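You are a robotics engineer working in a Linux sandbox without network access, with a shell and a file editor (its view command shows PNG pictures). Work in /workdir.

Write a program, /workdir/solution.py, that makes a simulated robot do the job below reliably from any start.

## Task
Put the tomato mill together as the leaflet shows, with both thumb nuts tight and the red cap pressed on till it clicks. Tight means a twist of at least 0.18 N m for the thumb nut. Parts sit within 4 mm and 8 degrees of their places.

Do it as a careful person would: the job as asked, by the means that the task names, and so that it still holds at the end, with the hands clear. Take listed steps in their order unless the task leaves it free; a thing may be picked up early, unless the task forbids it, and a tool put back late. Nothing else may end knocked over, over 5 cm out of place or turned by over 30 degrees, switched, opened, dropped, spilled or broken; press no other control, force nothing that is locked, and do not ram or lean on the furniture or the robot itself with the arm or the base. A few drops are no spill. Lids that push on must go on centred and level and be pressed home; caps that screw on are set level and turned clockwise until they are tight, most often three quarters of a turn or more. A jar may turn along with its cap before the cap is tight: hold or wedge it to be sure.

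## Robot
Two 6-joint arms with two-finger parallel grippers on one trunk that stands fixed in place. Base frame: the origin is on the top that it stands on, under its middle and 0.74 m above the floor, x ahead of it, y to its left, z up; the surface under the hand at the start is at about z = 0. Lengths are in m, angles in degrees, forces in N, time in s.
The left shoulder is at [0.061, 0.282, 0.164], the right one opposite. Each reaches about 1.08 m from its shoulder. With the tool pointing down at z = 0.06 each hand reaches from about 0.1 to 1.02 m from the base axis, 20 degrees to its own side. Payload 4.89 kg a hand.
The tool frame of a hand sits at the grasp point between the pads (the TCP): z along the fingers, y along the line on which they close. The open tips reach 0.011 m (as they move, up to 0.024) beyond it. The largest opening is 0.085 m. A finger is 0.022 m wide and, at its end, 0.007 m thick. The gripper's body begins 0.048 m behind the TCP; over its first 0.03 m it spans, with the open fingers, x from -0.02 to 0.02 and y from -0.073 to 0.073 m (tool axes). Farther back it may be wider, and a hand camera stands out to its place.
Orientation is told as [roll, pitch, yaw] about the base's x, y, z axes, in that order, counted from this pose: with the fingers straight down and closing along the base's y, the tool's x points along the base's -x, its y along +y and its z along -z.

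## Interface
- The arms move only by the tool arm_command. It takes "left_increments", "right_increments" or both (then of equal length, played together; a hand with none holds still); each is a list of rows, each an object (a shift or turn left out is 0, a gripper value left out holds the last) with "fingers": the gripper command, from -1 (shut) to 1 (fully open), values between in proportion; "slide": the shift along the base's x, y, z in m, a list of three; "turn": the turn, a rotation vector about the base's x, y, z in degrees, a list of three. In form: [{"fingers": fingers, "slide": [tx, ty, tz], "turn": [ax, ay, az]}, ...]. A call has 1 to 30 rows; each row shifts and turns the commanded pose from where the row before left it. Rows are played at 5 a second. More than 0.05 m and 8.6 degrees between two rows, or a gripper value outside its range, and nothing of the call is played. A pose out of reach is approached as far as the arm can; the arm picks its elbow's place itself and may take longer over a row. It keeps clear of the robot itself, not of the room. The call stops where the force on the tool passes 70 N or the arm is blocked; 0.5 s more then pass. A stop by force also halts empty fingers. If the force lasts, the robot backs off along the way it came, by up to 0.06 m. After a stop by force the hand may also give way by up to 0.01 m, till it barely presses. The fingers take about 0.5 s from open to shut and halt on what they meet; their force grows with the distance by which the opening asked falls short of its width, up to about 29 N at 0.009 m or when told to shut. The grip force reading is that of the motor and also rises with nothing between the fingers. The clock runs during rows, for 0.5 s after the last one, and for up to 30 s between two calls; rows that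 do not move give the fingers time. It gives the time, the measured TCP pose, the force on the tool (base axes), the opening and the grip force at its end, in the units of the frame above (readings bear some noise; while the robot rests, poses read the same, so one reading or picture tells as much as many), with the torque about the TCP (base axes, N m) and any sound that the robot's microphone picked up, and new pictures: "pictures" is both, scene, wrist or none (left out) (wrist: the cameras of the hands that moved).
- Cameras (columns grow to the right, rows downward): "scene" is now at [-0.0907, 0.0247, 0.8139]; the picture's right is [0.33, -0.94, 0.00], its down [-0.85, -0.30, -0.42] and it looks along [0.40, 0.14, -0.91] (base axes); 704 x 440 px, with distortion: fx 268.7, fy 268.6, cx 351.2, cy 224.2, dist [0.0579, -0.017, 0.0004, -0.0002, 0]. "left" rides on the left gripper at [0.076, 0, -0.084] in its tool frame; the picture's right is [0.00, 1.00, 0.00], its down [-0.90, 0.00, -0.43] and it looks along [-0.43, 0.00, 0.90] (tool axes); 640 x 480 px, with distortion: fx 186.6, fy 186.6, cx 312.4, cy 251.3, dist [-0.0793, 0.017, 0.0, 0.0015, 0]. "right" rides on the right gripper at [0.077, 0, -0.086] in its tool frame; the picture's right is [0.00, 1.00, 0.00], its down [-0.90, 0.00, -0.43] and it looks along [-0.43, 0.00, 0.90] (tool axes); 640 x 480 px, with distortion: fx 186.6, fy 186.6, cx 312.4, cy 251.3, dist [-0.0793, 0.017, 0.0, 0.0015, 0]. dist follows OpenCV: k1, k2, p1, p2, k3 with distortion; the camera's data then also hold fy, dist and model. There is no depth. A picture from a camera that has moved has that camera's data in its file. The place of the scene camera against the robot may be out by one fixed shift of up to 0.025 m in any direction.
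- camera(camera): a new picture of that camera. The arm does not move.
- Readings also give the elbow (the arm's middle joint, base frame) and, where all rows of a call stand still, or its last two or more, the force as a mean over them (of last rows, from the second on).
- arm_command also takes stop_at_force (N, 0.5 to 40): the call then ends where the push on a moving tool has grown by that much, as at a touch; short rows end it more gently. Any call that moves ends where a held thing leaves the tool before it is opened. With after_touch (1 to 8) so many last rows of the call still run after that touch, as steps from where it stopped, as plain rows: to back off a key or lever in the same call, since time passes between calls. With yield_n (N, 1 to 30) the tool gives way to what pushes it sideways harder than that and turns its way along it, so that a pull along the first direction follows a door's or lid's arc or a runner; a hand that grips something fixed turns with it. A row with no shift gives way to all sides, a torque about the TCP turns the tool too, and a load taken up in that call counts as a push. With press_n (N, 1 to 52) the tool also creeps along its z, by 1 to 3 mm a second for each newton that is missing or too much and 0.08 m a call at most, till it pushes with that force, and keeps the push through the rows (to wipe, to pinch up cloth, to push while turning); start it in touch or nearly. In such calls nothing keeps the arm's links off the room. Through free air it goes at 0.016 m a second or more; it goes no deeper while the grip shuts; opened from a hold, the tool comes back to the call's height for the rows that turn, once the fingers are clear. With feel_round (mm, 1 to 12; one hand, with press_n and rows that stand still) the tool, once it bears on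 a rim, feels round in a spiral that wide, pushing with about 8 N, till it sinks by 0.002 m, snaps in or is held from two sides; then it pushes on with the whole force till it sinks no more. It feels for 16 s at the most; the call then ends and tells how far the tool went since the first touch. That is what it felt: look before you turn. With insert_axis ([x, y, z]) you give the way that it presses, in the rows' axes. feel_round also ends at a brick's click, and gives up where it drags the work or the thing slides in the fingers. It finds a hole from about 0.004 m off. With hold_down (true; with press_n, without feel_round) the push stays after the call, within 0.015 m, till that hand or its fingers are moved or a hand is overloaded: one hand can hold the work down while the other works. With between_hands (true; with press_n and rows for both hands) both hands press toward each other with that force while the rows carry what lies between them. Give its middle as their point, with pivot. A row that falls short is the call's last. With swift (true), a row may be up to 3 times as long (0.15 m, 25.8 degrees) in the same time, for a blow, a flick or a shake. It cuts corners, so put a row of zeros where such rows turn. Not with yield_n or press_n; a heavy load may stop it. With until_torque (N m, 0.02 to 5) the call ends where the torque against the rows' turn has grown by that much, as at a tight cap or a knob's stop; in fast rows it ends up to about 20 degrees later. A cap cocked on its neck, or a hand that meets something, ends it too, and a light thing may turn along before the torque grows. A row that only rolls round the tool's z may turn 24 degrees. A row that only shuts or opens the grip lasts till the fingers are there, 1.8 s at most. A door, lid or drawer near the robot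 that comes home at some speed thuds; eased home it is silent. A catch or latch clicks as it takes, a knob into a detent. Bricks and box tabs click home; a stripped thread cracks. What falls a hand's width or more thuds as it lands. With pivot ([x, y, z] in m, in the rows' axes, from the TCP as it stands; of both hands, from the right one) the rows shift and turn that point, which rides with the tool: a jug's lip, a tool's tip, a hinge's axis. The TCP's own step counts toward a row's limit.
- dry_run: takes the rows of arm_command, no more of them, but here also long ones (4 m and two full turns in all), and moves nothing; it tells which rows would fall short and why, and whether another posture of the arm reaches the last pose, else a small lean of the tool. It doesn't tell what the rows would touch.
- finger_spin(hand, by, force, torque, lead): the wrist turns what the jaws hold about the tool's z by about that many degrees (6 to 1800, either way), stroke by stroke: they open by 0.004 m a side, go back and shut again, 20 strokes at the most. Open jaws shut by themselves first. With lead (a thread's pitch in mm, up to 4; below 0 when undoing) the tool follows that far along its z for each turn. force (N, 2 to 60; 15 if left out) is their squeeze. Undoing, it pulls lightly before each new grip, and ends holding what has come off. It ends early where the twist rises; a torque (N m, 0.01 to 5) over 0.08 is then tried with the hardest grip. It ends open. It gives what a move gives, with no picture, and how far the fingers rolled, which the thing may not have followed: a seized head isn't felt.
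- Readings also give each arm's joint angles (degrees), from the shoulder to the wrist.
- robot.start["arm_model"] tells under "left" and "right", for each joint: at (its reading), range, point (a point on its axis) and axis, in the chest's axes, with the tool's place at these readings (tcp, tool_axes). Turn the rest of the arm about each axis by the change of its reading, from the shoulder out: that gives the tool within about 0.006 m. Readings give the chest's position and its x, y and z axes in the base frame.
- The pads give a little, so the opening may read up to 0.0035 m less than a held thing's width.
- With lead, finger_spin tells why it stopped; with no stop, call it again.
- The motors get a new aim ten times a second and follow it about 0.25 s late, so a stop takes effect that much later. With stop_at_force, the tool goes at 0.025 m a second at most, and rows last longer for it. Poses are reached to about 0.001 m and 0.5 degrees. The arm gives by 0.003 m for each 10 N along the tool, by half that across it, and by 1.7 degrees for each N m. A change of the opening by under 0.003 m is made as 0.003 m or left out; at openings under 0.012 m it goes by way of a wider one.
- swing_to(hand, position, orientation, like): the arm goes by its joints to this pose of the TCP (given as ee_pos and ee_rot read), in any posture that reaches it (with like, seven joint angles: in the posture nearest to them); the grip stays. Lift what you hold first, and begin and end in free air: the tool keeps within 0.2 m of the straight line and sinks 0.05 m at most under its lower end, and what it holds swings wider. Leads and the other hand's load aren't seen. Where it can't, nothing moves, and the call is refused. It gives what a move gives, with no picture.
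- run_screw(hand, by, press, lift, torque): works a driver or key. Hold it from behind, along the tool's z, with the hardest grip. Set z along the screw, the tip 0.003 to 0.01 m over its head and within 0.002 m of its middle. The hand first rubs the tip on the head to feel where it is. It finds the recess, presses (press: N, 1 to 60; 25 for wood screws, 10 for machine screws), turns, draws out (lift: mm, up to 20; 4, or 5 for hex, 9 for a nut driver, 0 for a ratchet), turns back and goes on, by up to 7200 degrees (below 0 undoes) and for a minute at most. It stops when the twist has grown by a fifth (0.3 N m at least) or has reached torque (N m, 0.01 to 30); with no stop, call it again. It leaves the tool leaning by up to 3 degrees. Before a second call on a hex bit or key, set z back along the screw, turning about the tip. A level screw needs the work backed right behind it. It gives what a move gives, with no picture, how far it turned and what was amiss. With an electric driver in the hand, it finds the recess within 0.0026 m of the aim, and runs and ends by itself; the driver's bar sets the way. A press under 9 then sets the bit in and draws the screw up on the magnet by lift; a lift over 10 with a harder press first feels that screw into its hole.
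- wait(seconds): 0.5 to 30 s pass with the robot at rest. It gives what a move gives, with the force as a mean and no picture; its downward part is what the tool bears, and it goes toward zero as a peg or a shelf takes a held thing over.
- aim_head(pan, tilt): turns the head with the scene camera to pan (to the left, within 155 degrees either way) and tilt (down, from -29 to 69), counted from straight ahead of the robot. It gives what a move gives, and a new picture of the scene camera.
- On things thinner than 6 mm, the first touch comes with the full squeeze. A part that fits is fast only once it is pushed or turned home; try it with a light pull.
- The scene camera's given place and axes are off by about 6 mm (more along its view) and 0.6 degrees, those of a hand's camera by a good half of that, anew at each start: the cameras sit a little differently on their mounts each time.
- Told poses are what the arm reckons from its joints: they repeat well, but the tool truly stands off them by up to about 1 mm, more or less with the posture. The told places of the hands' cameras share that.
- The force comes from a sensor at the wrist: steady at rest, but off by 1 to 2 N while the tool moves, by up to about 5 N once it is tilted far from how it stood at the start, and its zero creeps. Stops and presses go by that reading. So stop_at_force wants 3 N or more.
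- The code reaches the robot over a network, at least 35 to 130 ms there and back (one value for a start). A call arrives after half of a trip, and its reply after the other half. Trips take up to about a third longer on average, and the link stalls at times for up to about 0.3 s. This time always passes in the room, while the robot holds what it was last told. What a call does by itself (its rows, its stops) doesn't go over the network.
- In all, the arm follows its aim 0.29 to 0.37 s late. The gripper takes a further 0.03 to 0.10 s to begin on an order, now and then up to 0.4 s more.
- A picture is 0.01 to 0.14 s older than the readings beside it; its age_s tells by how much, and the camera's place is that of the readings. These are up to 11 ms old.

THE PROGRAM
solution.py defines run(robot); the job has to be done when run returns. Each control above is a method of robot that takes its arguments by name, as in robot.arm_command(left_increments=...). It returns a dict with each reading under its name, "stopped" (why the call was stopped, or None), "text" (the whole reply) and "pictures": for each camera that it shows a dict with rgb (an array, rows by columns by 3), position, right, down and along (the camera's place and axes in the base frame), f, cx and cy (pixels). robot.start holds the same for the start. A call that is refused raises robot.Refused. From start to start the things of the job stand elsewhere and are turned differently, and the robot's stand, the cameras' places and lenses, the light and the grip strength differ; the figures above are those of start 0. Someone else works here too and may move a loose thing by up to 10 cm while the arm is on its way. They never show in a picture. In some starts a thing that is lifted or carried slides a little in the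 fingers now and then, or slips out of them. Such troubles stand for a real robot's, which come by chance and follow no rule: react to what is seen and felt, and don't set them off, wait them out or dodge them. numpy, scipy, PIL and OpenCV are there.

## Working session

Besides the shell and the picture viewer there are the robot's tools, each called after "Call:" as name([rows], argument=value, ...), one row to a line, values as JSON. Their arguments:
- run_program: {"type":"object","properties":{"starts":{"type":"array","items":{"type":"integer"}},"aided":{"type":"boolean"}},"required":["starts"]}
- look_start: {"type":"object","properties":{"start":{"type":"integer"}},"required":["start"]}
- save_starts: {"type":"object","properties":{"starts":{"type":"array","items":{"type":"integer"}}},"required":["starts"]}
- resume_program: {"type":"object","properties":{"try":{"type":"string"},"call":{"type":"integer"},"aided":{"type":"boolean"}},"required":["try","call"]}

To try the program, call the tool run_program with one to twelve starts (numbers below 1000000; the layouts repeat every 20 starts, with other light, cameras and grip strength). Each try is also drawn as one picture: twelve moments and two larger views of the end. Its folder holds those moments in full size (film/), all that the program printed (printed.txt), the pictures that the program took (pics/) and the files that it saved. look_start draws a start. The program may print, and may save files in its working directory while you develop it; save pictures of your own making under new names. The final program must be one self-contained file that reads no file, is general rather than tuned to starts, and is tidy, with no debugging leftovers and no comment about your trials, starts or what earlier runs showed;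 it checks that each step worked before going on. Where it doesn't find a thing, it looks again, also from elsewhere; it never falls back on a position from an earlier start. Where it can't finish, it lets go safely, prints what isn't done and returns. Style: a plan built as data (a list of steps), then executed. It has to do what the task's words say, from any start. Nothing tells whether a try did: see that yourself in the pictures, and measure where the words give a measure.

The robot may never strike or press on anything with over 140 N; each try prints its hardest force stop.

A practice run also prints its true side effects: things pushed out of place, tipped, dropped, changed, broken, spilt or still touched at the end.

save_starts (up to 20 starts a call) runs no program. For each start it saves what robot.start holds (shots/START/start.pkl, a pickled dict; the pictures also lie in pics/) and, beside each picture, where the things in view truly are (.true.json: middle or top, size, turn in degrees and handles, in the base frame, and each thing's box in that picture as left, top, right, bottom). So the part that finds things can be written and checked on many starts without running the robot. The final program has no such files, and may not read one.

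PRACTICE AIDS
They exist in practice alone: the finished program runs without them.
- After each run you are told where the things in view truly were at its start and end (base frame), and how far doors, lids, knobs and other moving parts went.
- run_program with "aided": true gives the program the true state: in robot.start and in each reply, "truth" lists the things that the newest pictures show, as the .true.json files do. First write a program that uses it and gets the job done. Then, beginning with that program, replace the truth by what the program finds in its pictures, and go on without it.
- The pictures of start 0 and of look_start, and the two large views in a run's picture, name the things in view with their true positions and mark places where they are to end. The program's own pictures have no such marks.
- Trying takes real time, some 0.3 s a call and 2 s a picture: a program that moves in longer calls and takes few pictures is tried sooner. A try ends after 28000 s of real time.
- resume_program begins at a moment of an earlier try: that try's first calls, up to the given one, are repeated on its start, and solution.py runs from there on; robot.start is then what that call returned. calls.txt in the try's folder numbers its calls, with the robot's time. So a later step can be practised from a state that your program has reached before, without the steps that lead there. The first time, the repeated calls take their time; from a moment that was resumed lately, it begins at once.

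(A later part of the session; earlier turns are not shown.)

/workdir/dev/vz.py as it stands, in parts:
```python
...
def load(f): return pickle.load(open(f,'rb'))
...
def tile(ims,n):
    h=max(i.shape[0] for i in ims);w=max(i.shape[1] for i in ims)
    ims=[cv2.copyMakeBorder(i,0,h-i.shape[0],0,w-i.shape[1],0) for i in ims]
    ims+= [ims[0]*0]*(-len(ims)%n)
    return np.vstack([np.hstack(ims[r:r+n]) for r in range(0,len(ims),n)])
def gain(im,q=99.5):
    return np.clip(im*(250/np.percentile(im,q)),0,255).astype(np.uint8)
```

Call:
run_program(starts=[14])

```text
start 14: the program ran to its end; ended at 94 s after 61 calls; force stops 0; side effects: none; picture: runs/006_start14/film.png
truly, at the start (base frame, m): sieve plate middle [0.117, 0.212, 0.01], turned -90.0 degrees; mill paddle middle [0.37, 0.246, 0.059], turned -78.0 degrees; coil spring middle [0.413, 0.099, 0.016], turned -61.0 degrees; mill bridge middle [0.369, -0.188, 0.016], turned -18.0 degrees; mill crank middle [0.094, -0.274, 0.023], turned 73.0 degrees; thumb nut middle [0.384, -0.329, 0.008], turned -163.0 degrees; thumb nut middle [0.315, -0.28, 0.008], turned 76.0 degrees; crank cap middle [0.252, 0.314, 0.009], turned 52.0 degrees; leaflet middle [0.606, 0.024, 0.133], turned -88.0 degrees; mill bowl middle [0.29, 0.0, 0.077], turned -90.0 degrees; paddle holder middle [0.37, 0.246, 0.014], turned -78.0 degrees
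truly, at the end (base frame, m): sieve plate middle [0.117, 0.212, 0.01], turned -90.0 degrees; mill paddle middle [0.37, 0.246, 0.059], turned -78.0 degrees; coil spring middle [0.413, 0.099, 0.016], turned -61.0 degrees; mill bridge middle [0.369, -0.188, 0.016], turned -18.0 degrees; mill crank middle [0.094, -0.274, 0.023], turned 73.0 degrees; thumb nut middle [0.384, -0.329, 0.008], turned -163.0 degrees; thumb nut middle [0.315, -0.28, 0.008], turned 76.0 degrees; crank cap middle [0.252, 0.314, 0.009], turned 52.0 degrees; bridge holder middle [0.369, -0.188, 0.006], turned -108.0 degrees; leaflet middle [0.606, 0.024, 0.133], turned -88.0 degrees; mill bowl middle [0.29, 0.0, 0.077], turned -90.0 degrees; paddle holder middle [0.37, 0.246, 0.014], turned -78.0 degrees
 0.0] F [-2.6, 1.5, 8.6] M [-0.04, 0.07, 0.01] o 0.0 34.5 None ["right joints allow a turn about the tool's z of: [200.0, -150.0]"]
zero t67.4 [0.4499, -0.4494, 0.0238] [0.3, -0.1, 0.0] F [-2.6, 1.6, 8.9] M [-0.05, 0.07, 0.02] o 0.0 35.5 None ["right joints allow a turn about the tool's z of: [200.0, -150.0]"]
wait t69.0 [0.4499, -0.4494, 0.0238] [0.3, -0.1, 0.0] F [-2.7, 1.5, 8.4] M [-0.03, 0.05, 0.01] o 0.0 35.2 None []
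down3 t70.3 [0.4499, -0.4494, 0.0238] [0.2, -0.1, 0.0] F [-4.8, 2.8, 17.4] M [-0.05, 0.15, -0.01] o 0.0 35.2 None ["right joints allow a turn about the tool's z of: [200.0, -150.0]"]
up3 t71.6 [0.4499, -0.4494, 0.0238] [0.3, -0.1, 0.0] F [-2.9, 1.7, 8.9] M [-0.06, 0.04, 0.01] o 0.0 35.9 None ["right joints allow a turn about the tool's z of: [200.0, -150.0]"]
press10 t74.3 [0.4499, -0.4494, 0.0238] [0.3, -0.1, 0.0] F [-3.5, 2.0, 11.6] M [-0.05, 0.07, 0.01] o 0.0 35.9 None ["right joints allow a turn about the tool's z of: [200.0, -150.0]"]
zero t75.6 [0.4499, -0.4494, 0.0238] [0.3, -0.1, 0.0] F [-3.8, 2.2, 11.8] M [-0.07, 0.06, -0.01] o 0.0 35.1 None ["right joints allow a turn about the tool's z of: [200.0, -150.0]"]
feel t92.5 [0.4523, -0.452, 0.0241] [0.2, -0.2, -1.0] F [2.0, 3.5, 5.9] M [0.04, 0.05, -0.04] o 0.0 35.0 None ["right joints allow a turn about the tool's z of: [200.0, -150.0]", 'the right tool went since the first touch: [0.002, -0.0024, 0.0]']
clock: 92.5
left_ee_pos: [0.5552, 0.0785, 0.3731]
left_ee_rot: [0.0, 0.0, 0.0]
left_wrist_force: [0.4, 0.3, 0.0]
left_mean force: [0.21, 0.2, -0.03]
left_moment: [-0.04, 0.04, 0.0]
left_opening: 0.0853
left_finger_force: 0.1
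left_joint angles: [21.7, 13.1, 0.0, 71.4, 84.5, 90.0, 21.7]
left_elbow: [0.1469, 0.378, 0.578]
right_ee_pos: [0.4523, -0.452, 0.0241]
right_ee_rot: [0.2, -0.2, -1.0]
right_wrist_force: [2.0, 3.5, 5.9]
right_mean force: [-0.45, 0.01, 7.77]
right_moment: [0.04, 0.05, -0.04]
right_opening: 0.0
right_finger_force: 35.0
right_joint angles: [-24.8, 6.0, 0.0, 139.0, 145.0, 89.7, -23.8]
right_elbow: [0.103, -0.432, 0.5872]
right joints allow a turn about the tool's z of: [200.0, -150.0]
the right tool went since the first touch: [0.002, -0.0024, 0.0]
chest position: [0.0, -0.0002, 0.1641]
chest axes: [[1.0, 0.0, 0.0001], [0.0, 1.0, -0.0001], [-0.0001, 0.0001, 1.0]]
head pan, tilt: [5.5, 66.4]
go t93.6 [0.4488, -0.45, 0.0973] [-0.1, 0.0, 1.1] F [-0.3, -0.3, -0.5] M [0.03, -0.03, -0.02] o 0.0 35.3 None ["right joints allow a turn about the tool's z of: [200.0, -150.0]"]
```

```bash
cd /workdir; sed -e 's/\["right joints allow.*//' runs/006_start14/printed.txt | grep -v '^left_\|^right_\|^chest\|^head' | cut -c1-330
```

```text
go t2.3 [0.45, -0.4491, 0.0999] [0.0, -0.1, 0.0] F [-0.4, -0.2, 0.1] M [0.03, -0.06, 0.02] o 0.0853 0.1 None 
zero t3.2 [0.4502, -0.4488, 0.1002] [-0.1, 0.0, 0.0] F [-0.8, 0.0, 0.1] M [0.0, -0.12, 0.01] o 0.0853 0.2 None 
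zero t4.1 [0.4502, -0.4488, 0.1002] [-0.1, 0.0, 0.0] F [-0.5, -0.1, 0.0] M [0.01, -0.09, 0.01] o 0.0853 0.0 None 
zero t5.0 [0.4502, -0.4488, 0.1002] [-0.1, 0.0, 0.0] F [-0.5, -0.2, 0.4] M [0.03, -0.08, 0.02] o 0.0853 0.1 None 
0.3mm t5.9 [0.4503, -0.4498, 0.1003] [-0.1, 0.0, 0.0] F [-0.6, 0.3, 0.3] M [-0.03, -0.1, 0.02] o 0.0853 0.0 None 
0.3mm t6.8 [0.4503, -0.4498, 0.1003] [-0.1, 0.0, 0.0] F [-0.6, 0.0, 0.5] M [0.0, -0.09, 0.01] o 0.0853 0.2 None 
0.3mm t7.7 [0.4515, -0.4496, 0.1002] [-0.1, 0.0, 0.0] F [-0.8, 0.0, 0.2] M [0.0, -0.12, 0.02] o 0.0853 0.0 None 
0.3mm t8.6 [0.4514, -0.4496, 0.1002] [-0.1, 0.0, 0.0] F [-0.7, 0.0, 0.0] M [-0.01, -0.11, 0.02] o 0.0853 0.0 None 
0.2deg t9.6 [0.4514, -0.4496, 0.1002] [-0.1, 0.0, 0.0] F [-0.6, 0.3, 0.0] M [-0.04, -0.1, 0.01] o 0.0853 0.1 None 
0.2deg t10.4 [0.4514, -0.4496, 0.1002] [-0.1, 0.0, 0.5] F [-0.3, -0.1, -0.1] M [0.02, -0.05, 0.01] o 0.0853 0.1 None 
0.2deg t11.4 [0.4514, -0.4496, 0.1001] [-0.1, 0.0, 0.5] F [-0.5, 0.1, -0.1] M [-0.02, -0.07, 0.01] o 0.0853 0.0 None 
go t12.3 [0.4505, -0.4498, 0.1] [-0.1, 0.0, 0.0] F [-0.2, -0.7, -0.2] M [0.09, -0.02, 0.01] o 0.0853 0.1 None 
go t13.2 [0.4493, -0.4498, 0.1] [-0.1, 0.0, 0.0] F [-0.3, -0.5, 0.0] M [0.07, -0.02, 0.02] o 0.0853 0.0 None 
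go t14.1 [0.4504, -0.4496, 0.1002] [0.4, 0.0, 0.0] F [-0.7, 0.0, -0.1] M [0.01, -0.1, 0.0] o 0.0853 0.1 None 
wait t15.7 [0.4503, -0.4497, 0.1002] [0.4, 0.0, 0.0] F [-0.5, -0.5, -0.3] M [0.06, -0.06, 0.01] o 0.0853 0.2 None []
wait t17.3 [0.4503, -0.4497, 0.1002] [0.4, 0.0, 0.0] F [-0.5, -0.2, -0.2] M [0.02, -0.08, 0.01] o 0.0853 0.0 None []
fingers 1 t19.3 [0.4497, -0.4506, 0.0321] [-0.1, -0.1, 0.0] F [0.3, 0.0, -0.7] M [0.0, 0.05, 0.0] o 0.0853 0.0 None 
CMD right {'stop_at_force': 3} -> ('t24.6', [0.4498, -0.4505, 0.011], [-0.1, -0.1, 0.0], 'F', [0.2, 0.6, 0.3], 'M', [-0.06, -0.01, 0.02], 'o', 0.0853, 0.3, "stopped in row 23 (right hand): the force on the tool changed by as much as was asked; the commanded pose now lies on the row's line, as far along as the tool got", 
zero t25.9 [0.4498, -0.4505, 0.011] [-0.1, -0.1, 0.0] F [0.0, 0.3, 0.0] M [-0.02, -0.02, 0.02] o 0.0853 0.0 None 
fingers 0.3 t27.9 [0.4503, -0.4496, 0.0322] [-0.1, -0.1, 0.0] F [-0.4, 0.1, -0.5] M [-0.01, -0.06, -0.01] o 0.0551 0.1 None 
CMD right {'stop_at_force': 3} -> ('t31.4', [0.4502, -0.4499, 0.02], [-0.1, -0.1, 0.0], 'F', [-0.7, 0.1, 0.5], 'M', [-0.02, -0.11, 0.02], 'o', 0.0551, 0.2, "stopped in row 14 (right hand): the force on the tool changed by as much as was asked; the commanded pose now lies on the row's line, as far along as the tool got", 
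zero t32.7 [0.4502, -0.4499, 0.02] [-0.1, -0.1, 0.0] F [-0.9, 0.0, 0.5] M [0.0, -0.11, 0.02] o 0.0551 0.0 None 
fingers -0.2 t34.8 [0.4497, -0.4499, 0.0323] [0.3, 0.3, 0.0] F [-0.5, -0.3, -0.5] M [0.04, -0.07, 0.0] o 0.0341 0.1 None 
CMD right {'stop_at_force': 3} -> ('t37.6', [0.4502, -0.45, 0.0231], [0.3, 0.3, 0.0], 'F', [-0.2, 0.0, -0.2], 'M', [-0.01, -0.04, -0.01], 'o', 0.0341, 0.1, "stopped in row 11 (right hand): the force on the tool changed by as much as was asked; the commanded pose now lies on the row's line, as far along as the tool got", 
zero t38.9 [0.4502, -0.45, 0.0231] [0.3, 0.3, 0.0] F [-0.4, -0.2, -0.1] M [0.03, -0.07, -0.01] o 0.0341 0.0 None 
fingers -0.4 t40.9 [0.4498, -0.4501, 0.032] [-0.2, -0.3, 0.0] F [-0.5, -0.1, -0.4] M [0.02, -0.08, 0.0] o 0.0252 0.1 None 
CMD right {'stop_at_force': 3} -> ('t43.7', [0.4497, -0.4501, 0.0239], [-0.2, -0.3, 0.0], 'F', [0.2, 0.1, 0.9], 'M', [-0.01, -0.03, -0.02], 'o', 0.0252, 0.2, "stopped in row 10 (right hand): the force on the tool changed by as much as was asked; the commanded pose now lies on the row's line, as far along as the tool got", 
zero t45.0 [0.4497, -0.45, 0.0239] [-0.2, -0.3, 0.0] F [0.2, 0.2, 0.6] M [-0.03, 0.02, -0.02] o 0.0252 0.0 None 
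fingers -0.6 t47.3 [0.45, -0.4502, 0.0323] [0.2, 0.2, 0.0] F [-0.1, 0.1, -0.6] M [-0.01, -0.02, -0.02] o 0.0172 0.1 None 
CMD right {'stop_at_force': 3} -> ('t50.0', [0.4502, -0.4503, 0.0242], [0.2, 0.2, 0.0], 'F', [-0.9, -0.2, 0.3], 'M', [0.04, -0.12, 0.02], 'o', 0.0172, 0.2, "stopped in row 10 (right hand): the force on the tool changed by as much as was asked; the commanded pose now lies on the row's line, as far along as the tool got", 
zero t51.3 [0.4502, -0.4503, 0.0242] [0.2, 0.2, 0.0] F [-0.4, 0.0, 0.0] M [0.01, -0.06, 0.02] o 0.0172 0.1 None 
fingers -0.8 t53.4 [0.4501, -0.4501, 0.0326] [-0.3, 0.2, 0.0] F [-0.6, 0.4, -0.8] M [-0.06, -0.08, 0.0] o 0.0083 0.1 None 
CMD right {'stop_at_force': 3} -> ('t56.0', [0.4501, -0.4502, 0.0242], [-0.3, 0.2, 0.0], 'F', [-0.7, 0.4, 0.1], 'M', [-0.03, -0.08, 0.01], 'o', 0.0083, 0.1, "stopped in row 10 (right hand): the force on the tool changed by as much as was asked; the commanded pose now lies on the row's line, as far along as the tool got", 
zero t57.4 [0.4501, -0.4502, 0.0242] [-0.3, 0.2, 0.0] F [-0.6, 0.1, 0.0] M [0.01, -0.08, 0.02] o 0.0083 0.0 None 
fingers -1 t59.4 [0.4495, -0.4496, 0.0317] [0.3, -0.3, 0.0] F [-0.8, 0.2, -0.3] M [-0.03, -0.11, 0.01] o 0.0 35.1 None 
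CMD right {'stop_at_force': 3} -> ('t62.2', [0.4499, -0.4494, 0.0239], [0.3, -0.3, 0.0], 'F', [0.0, 0.5, 0.5], 'M', [-0.08, -0.03, 0.02], 'o', 0.0, 35.6, "stopped in row 11 (right hand): the force on the tool changed by as much as was asked; the commanded pose now lies on the row's line, as far along as the tool got", 
zero t63.5 [0.4498, -0.4494, 0.0239] [0.3, -0.3, 0.0] F [-0.6, 0.5, 0.4] M [-0.07, -0.1, 0.02] o 0.0 35.5 None 
down3 t64.8 [0.4499, -0.4494, 0.0238] [0.3, -0.2, 0.0] F [-2.5, 1.4, 8.7] M [-0.02, 0.08, 0.01] o 0.0 35.1 None 
zero t66.1 [0.4499, -0.4494, 0.0238] [0.3, -0.1, 0.0] F [-2.6, 1.5, 8.6] M [-0.04, 0.07, 0.01] o 0.0 34.5 None 
zero t67.4 [0.4499, -0.4494, 0.0238] [0.3, -0.1, 0.0] F [-2.6, 1.6, 8.9] M [-0.05, 0.07, 0.02] o 0.0 35.5 None 
wait t69.0 [0.4499, -0.4494, 0.0238] [0.3, -0.1, 0.0] F [-2.7, 1.5, 8.4] M [-0.03, 0.05, 0.01] o 0.0 35.2 None []
down3 t70.3 [0.4499, -0.4494, 0.0238] [0.2, -0.1, 0.0] F [-4.8, 2.8, 17.4] M [-0.05, 0.15, -0.01] o 0.0 35.2 None 
up3 t71.6 [0.4499, -0.4494, 0.0238] [0.3, -0.1, 0.0] F [-2.9, 1.7, 8.9] M [-0.06, 0.04, 0.01] o 0.0 35.9 None 
press10 t74.3 [0.4499, -0.4494, 0.0238] [0.3, -0.1, 0.0] F [-3.5, 2.0, 11.6] M [-0.05, 0.07, 0.01] o 0.0 35.9 None 
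zero t75.6 [0.4499, -0.4494, 0.0238] [0.3, -0.1, 0.0] F [-3.8, 2.2, 11.8] M [-0.07, 0.06, -0.01] o 0.0 35.1 None 
feel t92.5 [0.4523, -0.452, 0.0241] [0.2, -0.2, -1.0] F [2.0, 3.5, 5.9] M [0.04, 0.05, -0.04] o 0.0 35.0 None 
clock: 92.5
right joints allow a turn about the tool's z of: [200.0, -150.0]
the right tool went since the first touch: [0.002, -0.0024, 0.0]
go t93.6 [0.4488, -0.45, 0.0973] [-0.1, 0.0, 1.1] F [-0.3, -0.3, -0.5] M [0.03, -0.03, -0.02] o 0.0 35.3 None 
```

```bash
cd /workdir
cat > dev/base.py <<'EOF'
import numpy as np, cv2, os, sys, pickle, json, time
from scipy.spatial.transform import Rotation as Rot
R0=np.diag([-1.,1,-1])
def rpy(r,p,y): return Rot.from_euler('xyz',[r,p,y],degrees=True).as_matrix()@R0
BASE={'left':np.array([.06,.42]),'right':np.array([.06,-.42])}
def G(o): return float(np.clip(o/0.0425-1,-1,1))
class X:
    def __init__(s,robot):
        s.r=robot; s.last=robot.start; s.n=0; s.c={}; s.Q={}
        for h in BASE: s.sync(h)
    def sync(s,h): s.c[h]=s.pos(h); s.Q[h]=s.R(h)
    def pos(s,h): return np.array(s.last[h+'_ee_pos'])
    def R(s,h): return rpy(*s.last[h+'_ee_rot'])
    def cmd(s,h,rows,show=False,**k):
        r=s.r.arm_command(**{h+'_increments':rows},**k); s.last=r
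        for w in rows:
            s.c[h]=s.c[h]+np.array(w.get('slide',[0,0,0])); s.Q[h]=Rot.from_rotvec(w.get('turn',[0,0,0]),degrees=True).as_matrix()@s.Q[h]
        if r['stopped'] or 'press_n' in k: s.sync(h)
        if 'press_n' in k: s.c[h][2]-=r[h+'_wrist_force'][2]*0.0003
        if r['stopped'] or show or np.linalg.norm(s.c[h]-s.pos(h))>0.004: s.say(h,'CMD %s'%k)
        return r
    def say(s,h,tag=''):
        r=s.last
        ex=[l[:200] for l in r['text'].split('\n') if not l.startswith(('left_','right_','chest','head','clock','left joints','right joints','stopped'))]
        print(tag,'t%.1f'%r['clock'],h[0],r[h+'_ee_pos'],r[h+'_ee_rot'],'F',r[h+'_wrist_force'],'M',r[h+'_moment'],'o',r[h+'_opening'],r[h+'_finger_force'],(r['stopped'] or '')[:70],ex or '')
    def path(s,h,poses,g=None,**k):
        rows=[];p=s.c[h];R=s.Q[h]
        for q,Q in poses:
            rows.append({'slide':(q-p).tolist(),'turn':Rot.from_matrix(Q@R.T).as_rotvec(degrees=True).tolist()});p=q;R=Q
            if g is not None: rows[-1]['fingers']=g
        for i in range(0,len(rows),30):
            r=s.cmd(h,rows[i:i+30],**k)
            if r['stopped']: break
        return r
    def go(s,h,p=None,R=None,g=None,step=0.04,ang=8,**k):
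        p0=s.c[h];Ra=s.Q[h]
        d=np.zeros(3) if p is None else np.array(p)-p0
        w=np.zeros(3) if R is None else Rot.from_matrix(R@Ra.T).as_rotvec(degrees=True)
        n=max(1,int(np.ceil(max(np.linalg.norm(d)/step,np.linalg.norm(w)/ang))))
        return s.path(h,[(p0+d*t,Rot.from_rotvec(w*t,degrees=True).as_matrix()@Ra) for t in np.arange(1,n+1)/n],g,**k)
    def fine(s,h,p,R=None,tol=0.0004):
        p=np.array(p); s.go(h,p,R)
        for i in range(6):
            e=p-s.pos(h)
            if np.linalg.norm(e[:2])<tol: break
            s.go(h,s.c[h]+e*0.6)
    def polar(s,h,p,yaw,g=None):
        b=BASE[h];p0=s.c[h];f=lambda p:np.array([np.degrees(np.arctan2(*(p[:2]-b)[::-1])),np.linalg.norm(p[:2]-b),p[2]])
        a0=f(p0);a1=f(np.array(p)); e=Rot.from_matrix(s.Q[h]@R0).as_euler('xyz',degrees=True)
        sg=1 if h=='left' else -1
        az=lambda a:a[0]+sg*np.degrees(np.arcsin(.134/a[1]))
        w=lambda a:(a+180)%360-180
        y0=az(a0)+w(e[2]-az(a0)); y1=az(a1)+w(yaw-az(a1))
        n=int(np.ceil(max(abs(y1-y0)/8,abs(e[1])/6,abs(e[0])/6,np.hypot(np.radians(a1[0]-a0[0])*max(a0[1],a1[1]),np.linalg.norm(a1[1:]-a0[1:]))/0.045,1)))
        if abs(e[1])>3: n+=4
        P=[]
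        for t in np.arange(1,n+1)/n:
            a=a0+(a1-a0)*t; P.append((np.array([b[0]+a[1]*np.cos(np.radians(a[0])),b[1]+a[1]*np.sin(np.radians(a[0])),a[2]]),rpy(e[0]*(1-t),e[1]*(1-t),y0+(y1-y0)*t)))
        return s.path(h,P,g)
    def up(s,h,z): return s.go(h,[*s.c[h][:2],z])
    def park(s,h):
        sg=1 if h=='left' else -1
        if s.c[h][2]<0.34: s.up(h,0.34)
        for a,r in ((60,.38),(110,.38),(150,.56)):
            s.polar(h,[.06+r*np.cos(np.radians(a)),sg*(.42+r*np.sin(np.radians(a))),.36],sg*a)
    def unpark(s,h):
        sg=1 if h=='left' else -1
        for a,r in ((110,.38),(30,.38)):
            s.polar(h,[.06+r*np.cos(np.radians(a)),sg*(.42+r*np.sin(np.radians(a))),.36],sg*a)
    def snap(s,c,tag=''):
        r=s.r.camera(camera=c); p=r['pictures'][c]
        d=dict(pic=p,tag=tag,cam=c,read={k:v for k,v in s.last.items() if k not in('pictures','truth')},truth=r.get('truth'))
        pickle.dump(d,open('s%03d_%s.pkl'%(s.n,tag),'wb')); s.n+=1
        s.truth=r.get('truth')
        return p
    def T(s,name):
        for t in s.truth:
            if t['name']==name: print('   TRUE',name,t['centre'],t['yaw'],t['tilt'])
EOF
cat > solution.py <<'EOF'
import sys; sys.path.insert(0,'/workdir/dev')
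from base import *
def run(robot):
    x=X(robot)
    T={}
    for t in robot.start['truth']: T.setdefault(t['name'],t)
    def side(h,name,yw,dist,z,pitch=-45):
        c=np.array(T[name]['centre']);d=np.array([np.cos(np.radians(yw)),np.sin(np.radians(yw)),0])
        R=rpy(0,pitch,yw); cam=np.array([c[0],c[1],z])-d*dist; p=cam-R@[0.076,0,-0.084]
        x.up(h,0.25); x.polar(h,[p[0],p[1],0.25],yw); x.go(h,None,R); x.go(h,p); x.cmd(h,[{}]); x.snap(h,'side'+name.split()[-1]); x.up(h,0.25); x.go(h,None,rpy(0,0,yw))
    def top(h,name,yw,off,z):
        c=np.array(T[name]['centre']);d=np.array([np.cos(np.radians(yw)),np.sin(np.radians(yw)),0])
        p=c+d*off
        x.up(h,0.22); x.polar(h,[p[0],p[1],0.22],yw); x.up(h,z); x.cmd(h,[{}]); x.snap(h,'top'+name.split()[-1])
    x.park('left'); h='right'
    x.up(h,0.34); x.polar(h,[0.3,-0.2,0.34],0)
    for yw in (-90,-45,0,45,90,135,180): top(h,'mill bowl',yw,0.0,0.19)
    for yw in (0,90): top(h,'mill bowl',yw,0.05,0.26)
    side(h,'mill bowl',90,0.26,0.10)
    side(h,'mill bowl',90,0.25,0.15,-30)
    for n in ('sieve plate','mill paddle','coil spring','mill bridge','mill crank','thumb nut','crank cap'):
        for yw in (0,90): top(h,n,yw,0.03 if n!='mill paddle' else 0.01,{'mill paddle':0.125,'mill crank':0.065}.get(n,0.05))
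    side(h,'sieve plate',90,0.08,0.05)
    side(h,'mill paddle',0,0.13,0.06)
    side(h,'mill paddle',-90,0.13,0.06)
    side(h,'coil spring',90,0.07,0.06)
    side(h,'crank cap',0,0.07,0.05)
    side(h,'thumb nut',0,0.07,0.05)
    side(h,'mill crank',-10,0.09,0.06)
    x.up(h,0.3)
EOF
```

```text
(no output)
```

Call:
run_program(starts=[17], aided=true)

```text
start 17: the program ran to its end; ended at 267 s after 194 calls; force stops 3, the hardest at 85 N; side effects: none; picture: runs/007_start17/film.png
truly, at the start (base frame, m): sieve plate middle [0.339, 0.241, 0.01], turned 62.0 degrees; mill paddle middle [0.542, 0.318, 0.044], turned -85.0 degrees; coil spring middle [0.244, 0.404, 0.016], turned -104.0 degrees; mill bridge middle [0.399, -0.229, 0.016], turned -32.0 degrees; mill crank middle [0.487, -0.068, 0.023], turned 120.0 degrees; thumb nut middle [0.124, -0.079, 0.008], turned -113.0 degrees; thumb nut middle [0.184, -0.284, 0.008], turned -138.0 degrees; crank cap middle [0.464, 0.422, 0.009], turned -131.0 degrees; leaflet middle [0.679, -0.007, 0.133], turned -94.0 degrees; paddle holder middle [0.484, 0.196, 0.014], turned -77.0 degrees; mill bowl middle [0.34, 0.0, 0.077], turned -90.0 degrees; bridge holder middle [0.399, -0.229, 0.006], turned -122.0 degrees
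truly, at the end (base frame, m): sieve plate middle [0.352, 0.291, 0.01], turned 62.0 degrees; mill paddle middle [0.542, 0.318, 0.044], turned -85.0 degrees; coil spring middle [0.244, 0.404, 0.016], turned -104.0 degrees; mill bridge middle [0.399, -0.229, 0.016], turned -32.0 degrees; mill crank middle [0.487, -0.068, 0.023], turned 120.0 degrees; thumb nut middle [0.124, -0.079, 0.008], turned -113.0 degrees; thumb nut middle [0.184, -0.284, 0.008], turned -138.0 degrees; crank cap middle [0.464, 0.422, 0.009], turned -131.0 degrees; mill bowl middle [0.342, -0.005, 0.077], turned -90.0 degrees; leaflet middle [0.697, -0.008, 0.133], turned -95.0 degrees; bridge holder middle [0.399, -0.229, 0.006], turned -122.0 degrees; paddle holder middle [0.484, 0.197, 0.014], turned -77.0 degrees
 0.5, -0.8] M [-0.06, -0.04, -0.03] o 0.0851 0.0  ['stops so far: 2, the hardest at 85 N']
CMD {} t216.2 r [0.5209, 0.3142, 0.2771] [46.7, 12.4, -15.2] F [-2.3, 0.4, -0.6] M [0.03, -0.27, -0.27] o 0.0851 0.1  ['stops so far: 2, the hardest at 85 N']
CMD {} t217.1 r [0.5211, 0.3142, 0.2768] [46.6, 12.4, -15.1] F [-2.5, 0.2, -0.6] M [0.04, -0.29, -0.29] o 0.0851 0.0  ['stops so far: 2, the hardest at 85 N']
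CMD {} t219.6 r [0.4192, 0.3659, 0.2761] [46.9, 12.2, 48.6] F [-1.9, 0.7, 0.9] M [-0.11, -0.25, -0.06] o 0.0851 0.1  ['right hand out of reach, approached as far as the arm can: row 9 (row 9: joint 3 at its end (1 is at the shoulder); short by 0.012 m and 7.0 degrees)', 'stops so far: 2, the hardest at 85 N']
CMD {} t221.5 r [0.4193, 0.3651, 0.2764] [76.9, -21.7, 46.1] F [-2.8, 0.6, 0.6] M [-0.09, -0.16, -0.28] o 0.0851 0.1  ['stops so far: 2, the hardest at 85 N']
CMD {} t223.2 r [0.4194, 0.3654, 0.0808] [77.0, -21.6, 46.1] F [-3.2, 0.2, 0.3] M [-0.05, -0.14, -0.34] o 0.0851 0.0  ['stops so far: 2, the hardest at 85 N']
CMD {} t224.1 r [0.4195, 0.3653, 0.081] [76.9, -21.6, 46.1] F [-3.4, 0.3, 0.2] M [-0.04, -0.14, -0.35] o 0.0851 0.0  ['stops so far: 2, the hardest at 85 N']
CMD {} t225.9 r [0.4197, 0.3652, 0.2765] [76.8, -21.6, 46.1] F [-3.1, 0.3, 0.0] M [-0.02, -0.11, -0.36] o 0.0851 0.2  ['stops so far: 2, the hardest at 85 N']
CMD {} t227.8 r [0.4199, 0.3656, 0.2766] [46.7, 12.3, 48.4] F [-2.0, 0.5, 0.4] M [-0.09, -0.23, -0.11] o 0.0851 0.0  ['stops so far: 2, the hardest at 85 N']
CMD {} t228.6 r [0.4195, 0.3652, 0.2761] [46.8, 12.4, 48.6] F [-1.6, 0.6, 0.5] M [-0.08, -0.2, -0.07] o 0.0851 0.0  ['stops so far: 2, the hardest at 85 N']
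CMD {} t231.9 r [0.6825, 0.3398, 0.2763] [47.2, 12.3, -41.4] F [-2.1, 0.0, -1.3] M [0.14, -0.31, -0.19] o 0.0851 0.2  ['stops so far: 2, the hardest at 85 N']
CMD {} t233.8 r [0.6822, 0.3406, 0.277] [77.1, -21.4, -43.8] F [-1.3, -0.1, -1.4] M [0.16, -0.26, -0.06] o 0.0851 0.0  ['stops so far: 2, the hardest at 85 N']
CMD {} t235.6 r [0.6837, 0.3404, 0.1335] [77.2, -21.3, -43.8] F [-1.2, -0.4, -0.5] M [0.07, -0.12, 0.0] o 0.0851 0.1 stopped in row 6 (right hand): the arm was blocked; the commanded pose ['the right forearm leant on something, up to 55 N', 'stops so far: 3, the hardest at 85 N']
CMD {} t260.8 r [0.5093, -0.0726, 0.1699] [36.3, -57.1, -28.6] F [-1.5, -0.6, 0.0] M [0.08, -0.12, 0.12] o 0.0851 0.3 stopped in row 4 (right hand): the force on the tool passed its limit  ['stops so far: 4, the hardest at 85 N']
```

```bash
cd /workdir; grep -n "stopped\|reach\|leant" runs/007_start17/printed.txt | head -12 | cut -c1-330; ls runs/007_start17/*.pkl | xargs -n1 basename | tr '\n' ' '
```

```text
1:CMD {} t100.2 r [0.5322, 0.3145, 0.2187] [0.5, -0.1, 7.3] F [-0.7, 0.0, -0.3] M [-0.02, -0.09, -0.01] o 0.0851 0.1  ['right hand out of reach, approached as far as the arm can: row 12 (row 12: joint 3 at its end (1 is at the shoulder); short by 0.021 m and 8.0 degrees)']
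5:CMD {} t106.9 r [0.5219, 0.3218, 0.2184] [0.2, -0.7, 90.0] F [-0.8, 0.3, 0.3] M [-0.03, -0.1, -0.01] o 0.0851 0.0  ['right hand out of reach, approached as far as the arm can: row 12 (row 12: joint 3 at its end (1 is at the shoulder); short by 0.003 m and 8.0 degrees)']
30:CMD {} t153.2 r [0.4677, -0.044, 0.1406] [0.3, -0.7, 89.9] F [-0.9, -1.6, 4.9] M [0.0, 0.12, 0.04] o 0.0851 0.8 stopped in row 4 (right hand): the force on the tool passed its limit  ['stops so far: 1, the hardest at 70 N']
31:CMD {} t174.0 r [0.4275, 0.3706, 0.2185] [0.2, 0.1, 11.6] F [-0.6, -0.2, 0.1] M [0.04, -0.08, 0.0] o 0.0851 0.0  ['right hand out of reach, approached as far as the arm can: row 14 (row 14: joint 3 at its end (1 is at the shoulder); short by 0.042 m and 6.0 degrees)', 'stops so far: 1, the hardest at 70 N']
35:CMD {} t179.8 r [0.4179, 0.3765, 0.2184] [0.4, -0.2, 38.1] F [-0.2, -0.1, 0.6] M [0.03, -0.03, -0.01] o 0.0851 0.0  ['right hand out of reach, approached as far as the arm can: row 4 (row 4: joint 3 at its end (1 is at the shoulder); short by 0.003 m and 4.0 degrees)', 'stops so far: 1, the hardest at 70 N']
38:CMD {} t184.2 r [0.417, 0.3754, 0.2275] [0.4, -0.7, 38.0] F [-0.3, 0.3, -0.2] M [-0.02, -0.04, -0.01] o 0.0851 0.0  ['right hand out of reach, approached as far as the arm can: row 5 (row 5: joint 3 at its end (1 is at the shoulder); short by 0.021 m and 0.0 degrees)', 'stops so far: 1, the hardest at 70 N']
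41:CMD {} t189.9 r [0.2882, 0.2041, 0.0986] [29.9, -27.4, 32.6] F [-9.8, 19.5, 5.4] M [-1.17, -0.99, -0.12] o 0.0851 0.0 stopped in row 6 (right hand): the force on the tool passed its limit  ['stops so far: 2, the hardest at 85 N']
46:CMD {} t198.6 r [0.5186, 0.3128, 0.2773] [3.7, -1.1, 3.0] F [0.0, 0.2, 0.4] M [-0.02, 0.0, -0.01] o 0.0851 0.2  ['right hand out of reach, approached as far as the arm can: row 12 (row 12: joint 3 at its end (1 is at the shoulder); short by 0.012 m and 4.0 degrees)', 'stops so far: 2, the hardest at 85 N']
53:CMD {} t209.0 r [0.521, 0.3148, 0.2769] [4.0, -1.2, -19.4] F [-1.1, -0.3, -0.6] M [0.06, -0.15, 0.0] o 0.0851 0.0  ['right hand out of reach, approached as far as the arm can: row 4 (row 4: joint 3 at its end (1 is at the shoulder); short by 0.004 m and 8.0 degrees)', 'stops so far: 2, the hardest at 85 N']
54:CMD {} t209.9 r [0.5209, 0.3139, 0.2772] [3.9, -1.2, -19.3] F [-0.4, -0.1, -0.8] M [0.03, -0.06, 0.0] o 0.0851 0.1  ['right hand out of reach, approached as far as the arm can: row 1 (row 1: joint 3 at its end (1 is at the shoulder); short by 0.001 m and 7.0 degrees)', 'stops so far: 2, the hardest at 85 N']
60:CMD {} t219.6 r [0.4192, 0.3659, 0.2761] [46.9, 12.2, 48.6] F [-1.9, 0.7, 0.9] M [-0.11, -0.25, -0.06] o 0.0851 0.1  ['right hand out of reach, approached as far as the arm can: row 9 (row 9: joint 3 at its end (1 is at the shoulder); short by 0.012 m and 7.0 degrees)', 'stops so far: 2, the hardest at 85 N']
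69:CMD {} t235.6 r [0.6837, 0.3404, 0.1335] [77.2, -21.3, -43.8] F [-1.2, -0.4, -0.5] M [0.07, -0.12, 0.0] o 0.0851 0.1 stopped in row 6 (right hand): the arm was blocked; the commanded pose ['the right forearm leant on something, up to 55 N', 'stops so far: 3, the hardest at 85 N']
s000_topbowl.pkl s001_topbowl.pkl s002_topbowl.pkl s003_topbowl.pkl s004_topbowl.pkl s005_topbowl.pkl s006_topbowl.pkl s007_topbowl.pkl s008_topbowl.pkl s009_sidebowl.pkl s010_sidebowl.pkl s011_topplate.pkl s012_topplate.pkl s013_toppaddle.pkl s014_toppaddle.pkl s015_topspring.pkl s016_topspring.pkl s017_topbridge.pkl s018_topbridge.pkl s019_topcrank.pkl s020_topcrank.pkl s021_topnut.pkl s022_topnut.pkl s023_topcap.pkl s024_topcap.pkl s025_sideplate.pkl s026_sidepaddle.pkl s027_sidepaddle.pkl s028_sidespring.pkl s029_sidecap.pkl s030_sidenut.pkl s031_sidecrank.pkl 
```

```bash
cd /workdir
python3 -c "
import sys;sys.path.insert(0,'dev')
from vz import *
fs=sorted(glob.glob('runs/007_start17/s0*.pkl'))
ims=[gain(load(f)['pic']['rgb'][::-1,::-1,::-1]) for f in fs]
c=lambda i,x,y,w,h,k:cv2.resize(i[y:y+h,x:x+w],None,fx=k,fy=k,interpolation=cv2.INTER_CUBIC)
cv2.imwrite('v/a.png',tile([c(ims[9],200,90,260,220,3),c(ims[10],200,90,260,220,3),c(ims[2],140,110,380,320,2.05),c(ims[11],250,180,156,132,5)],2))
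"
```

```text
(no output)
```

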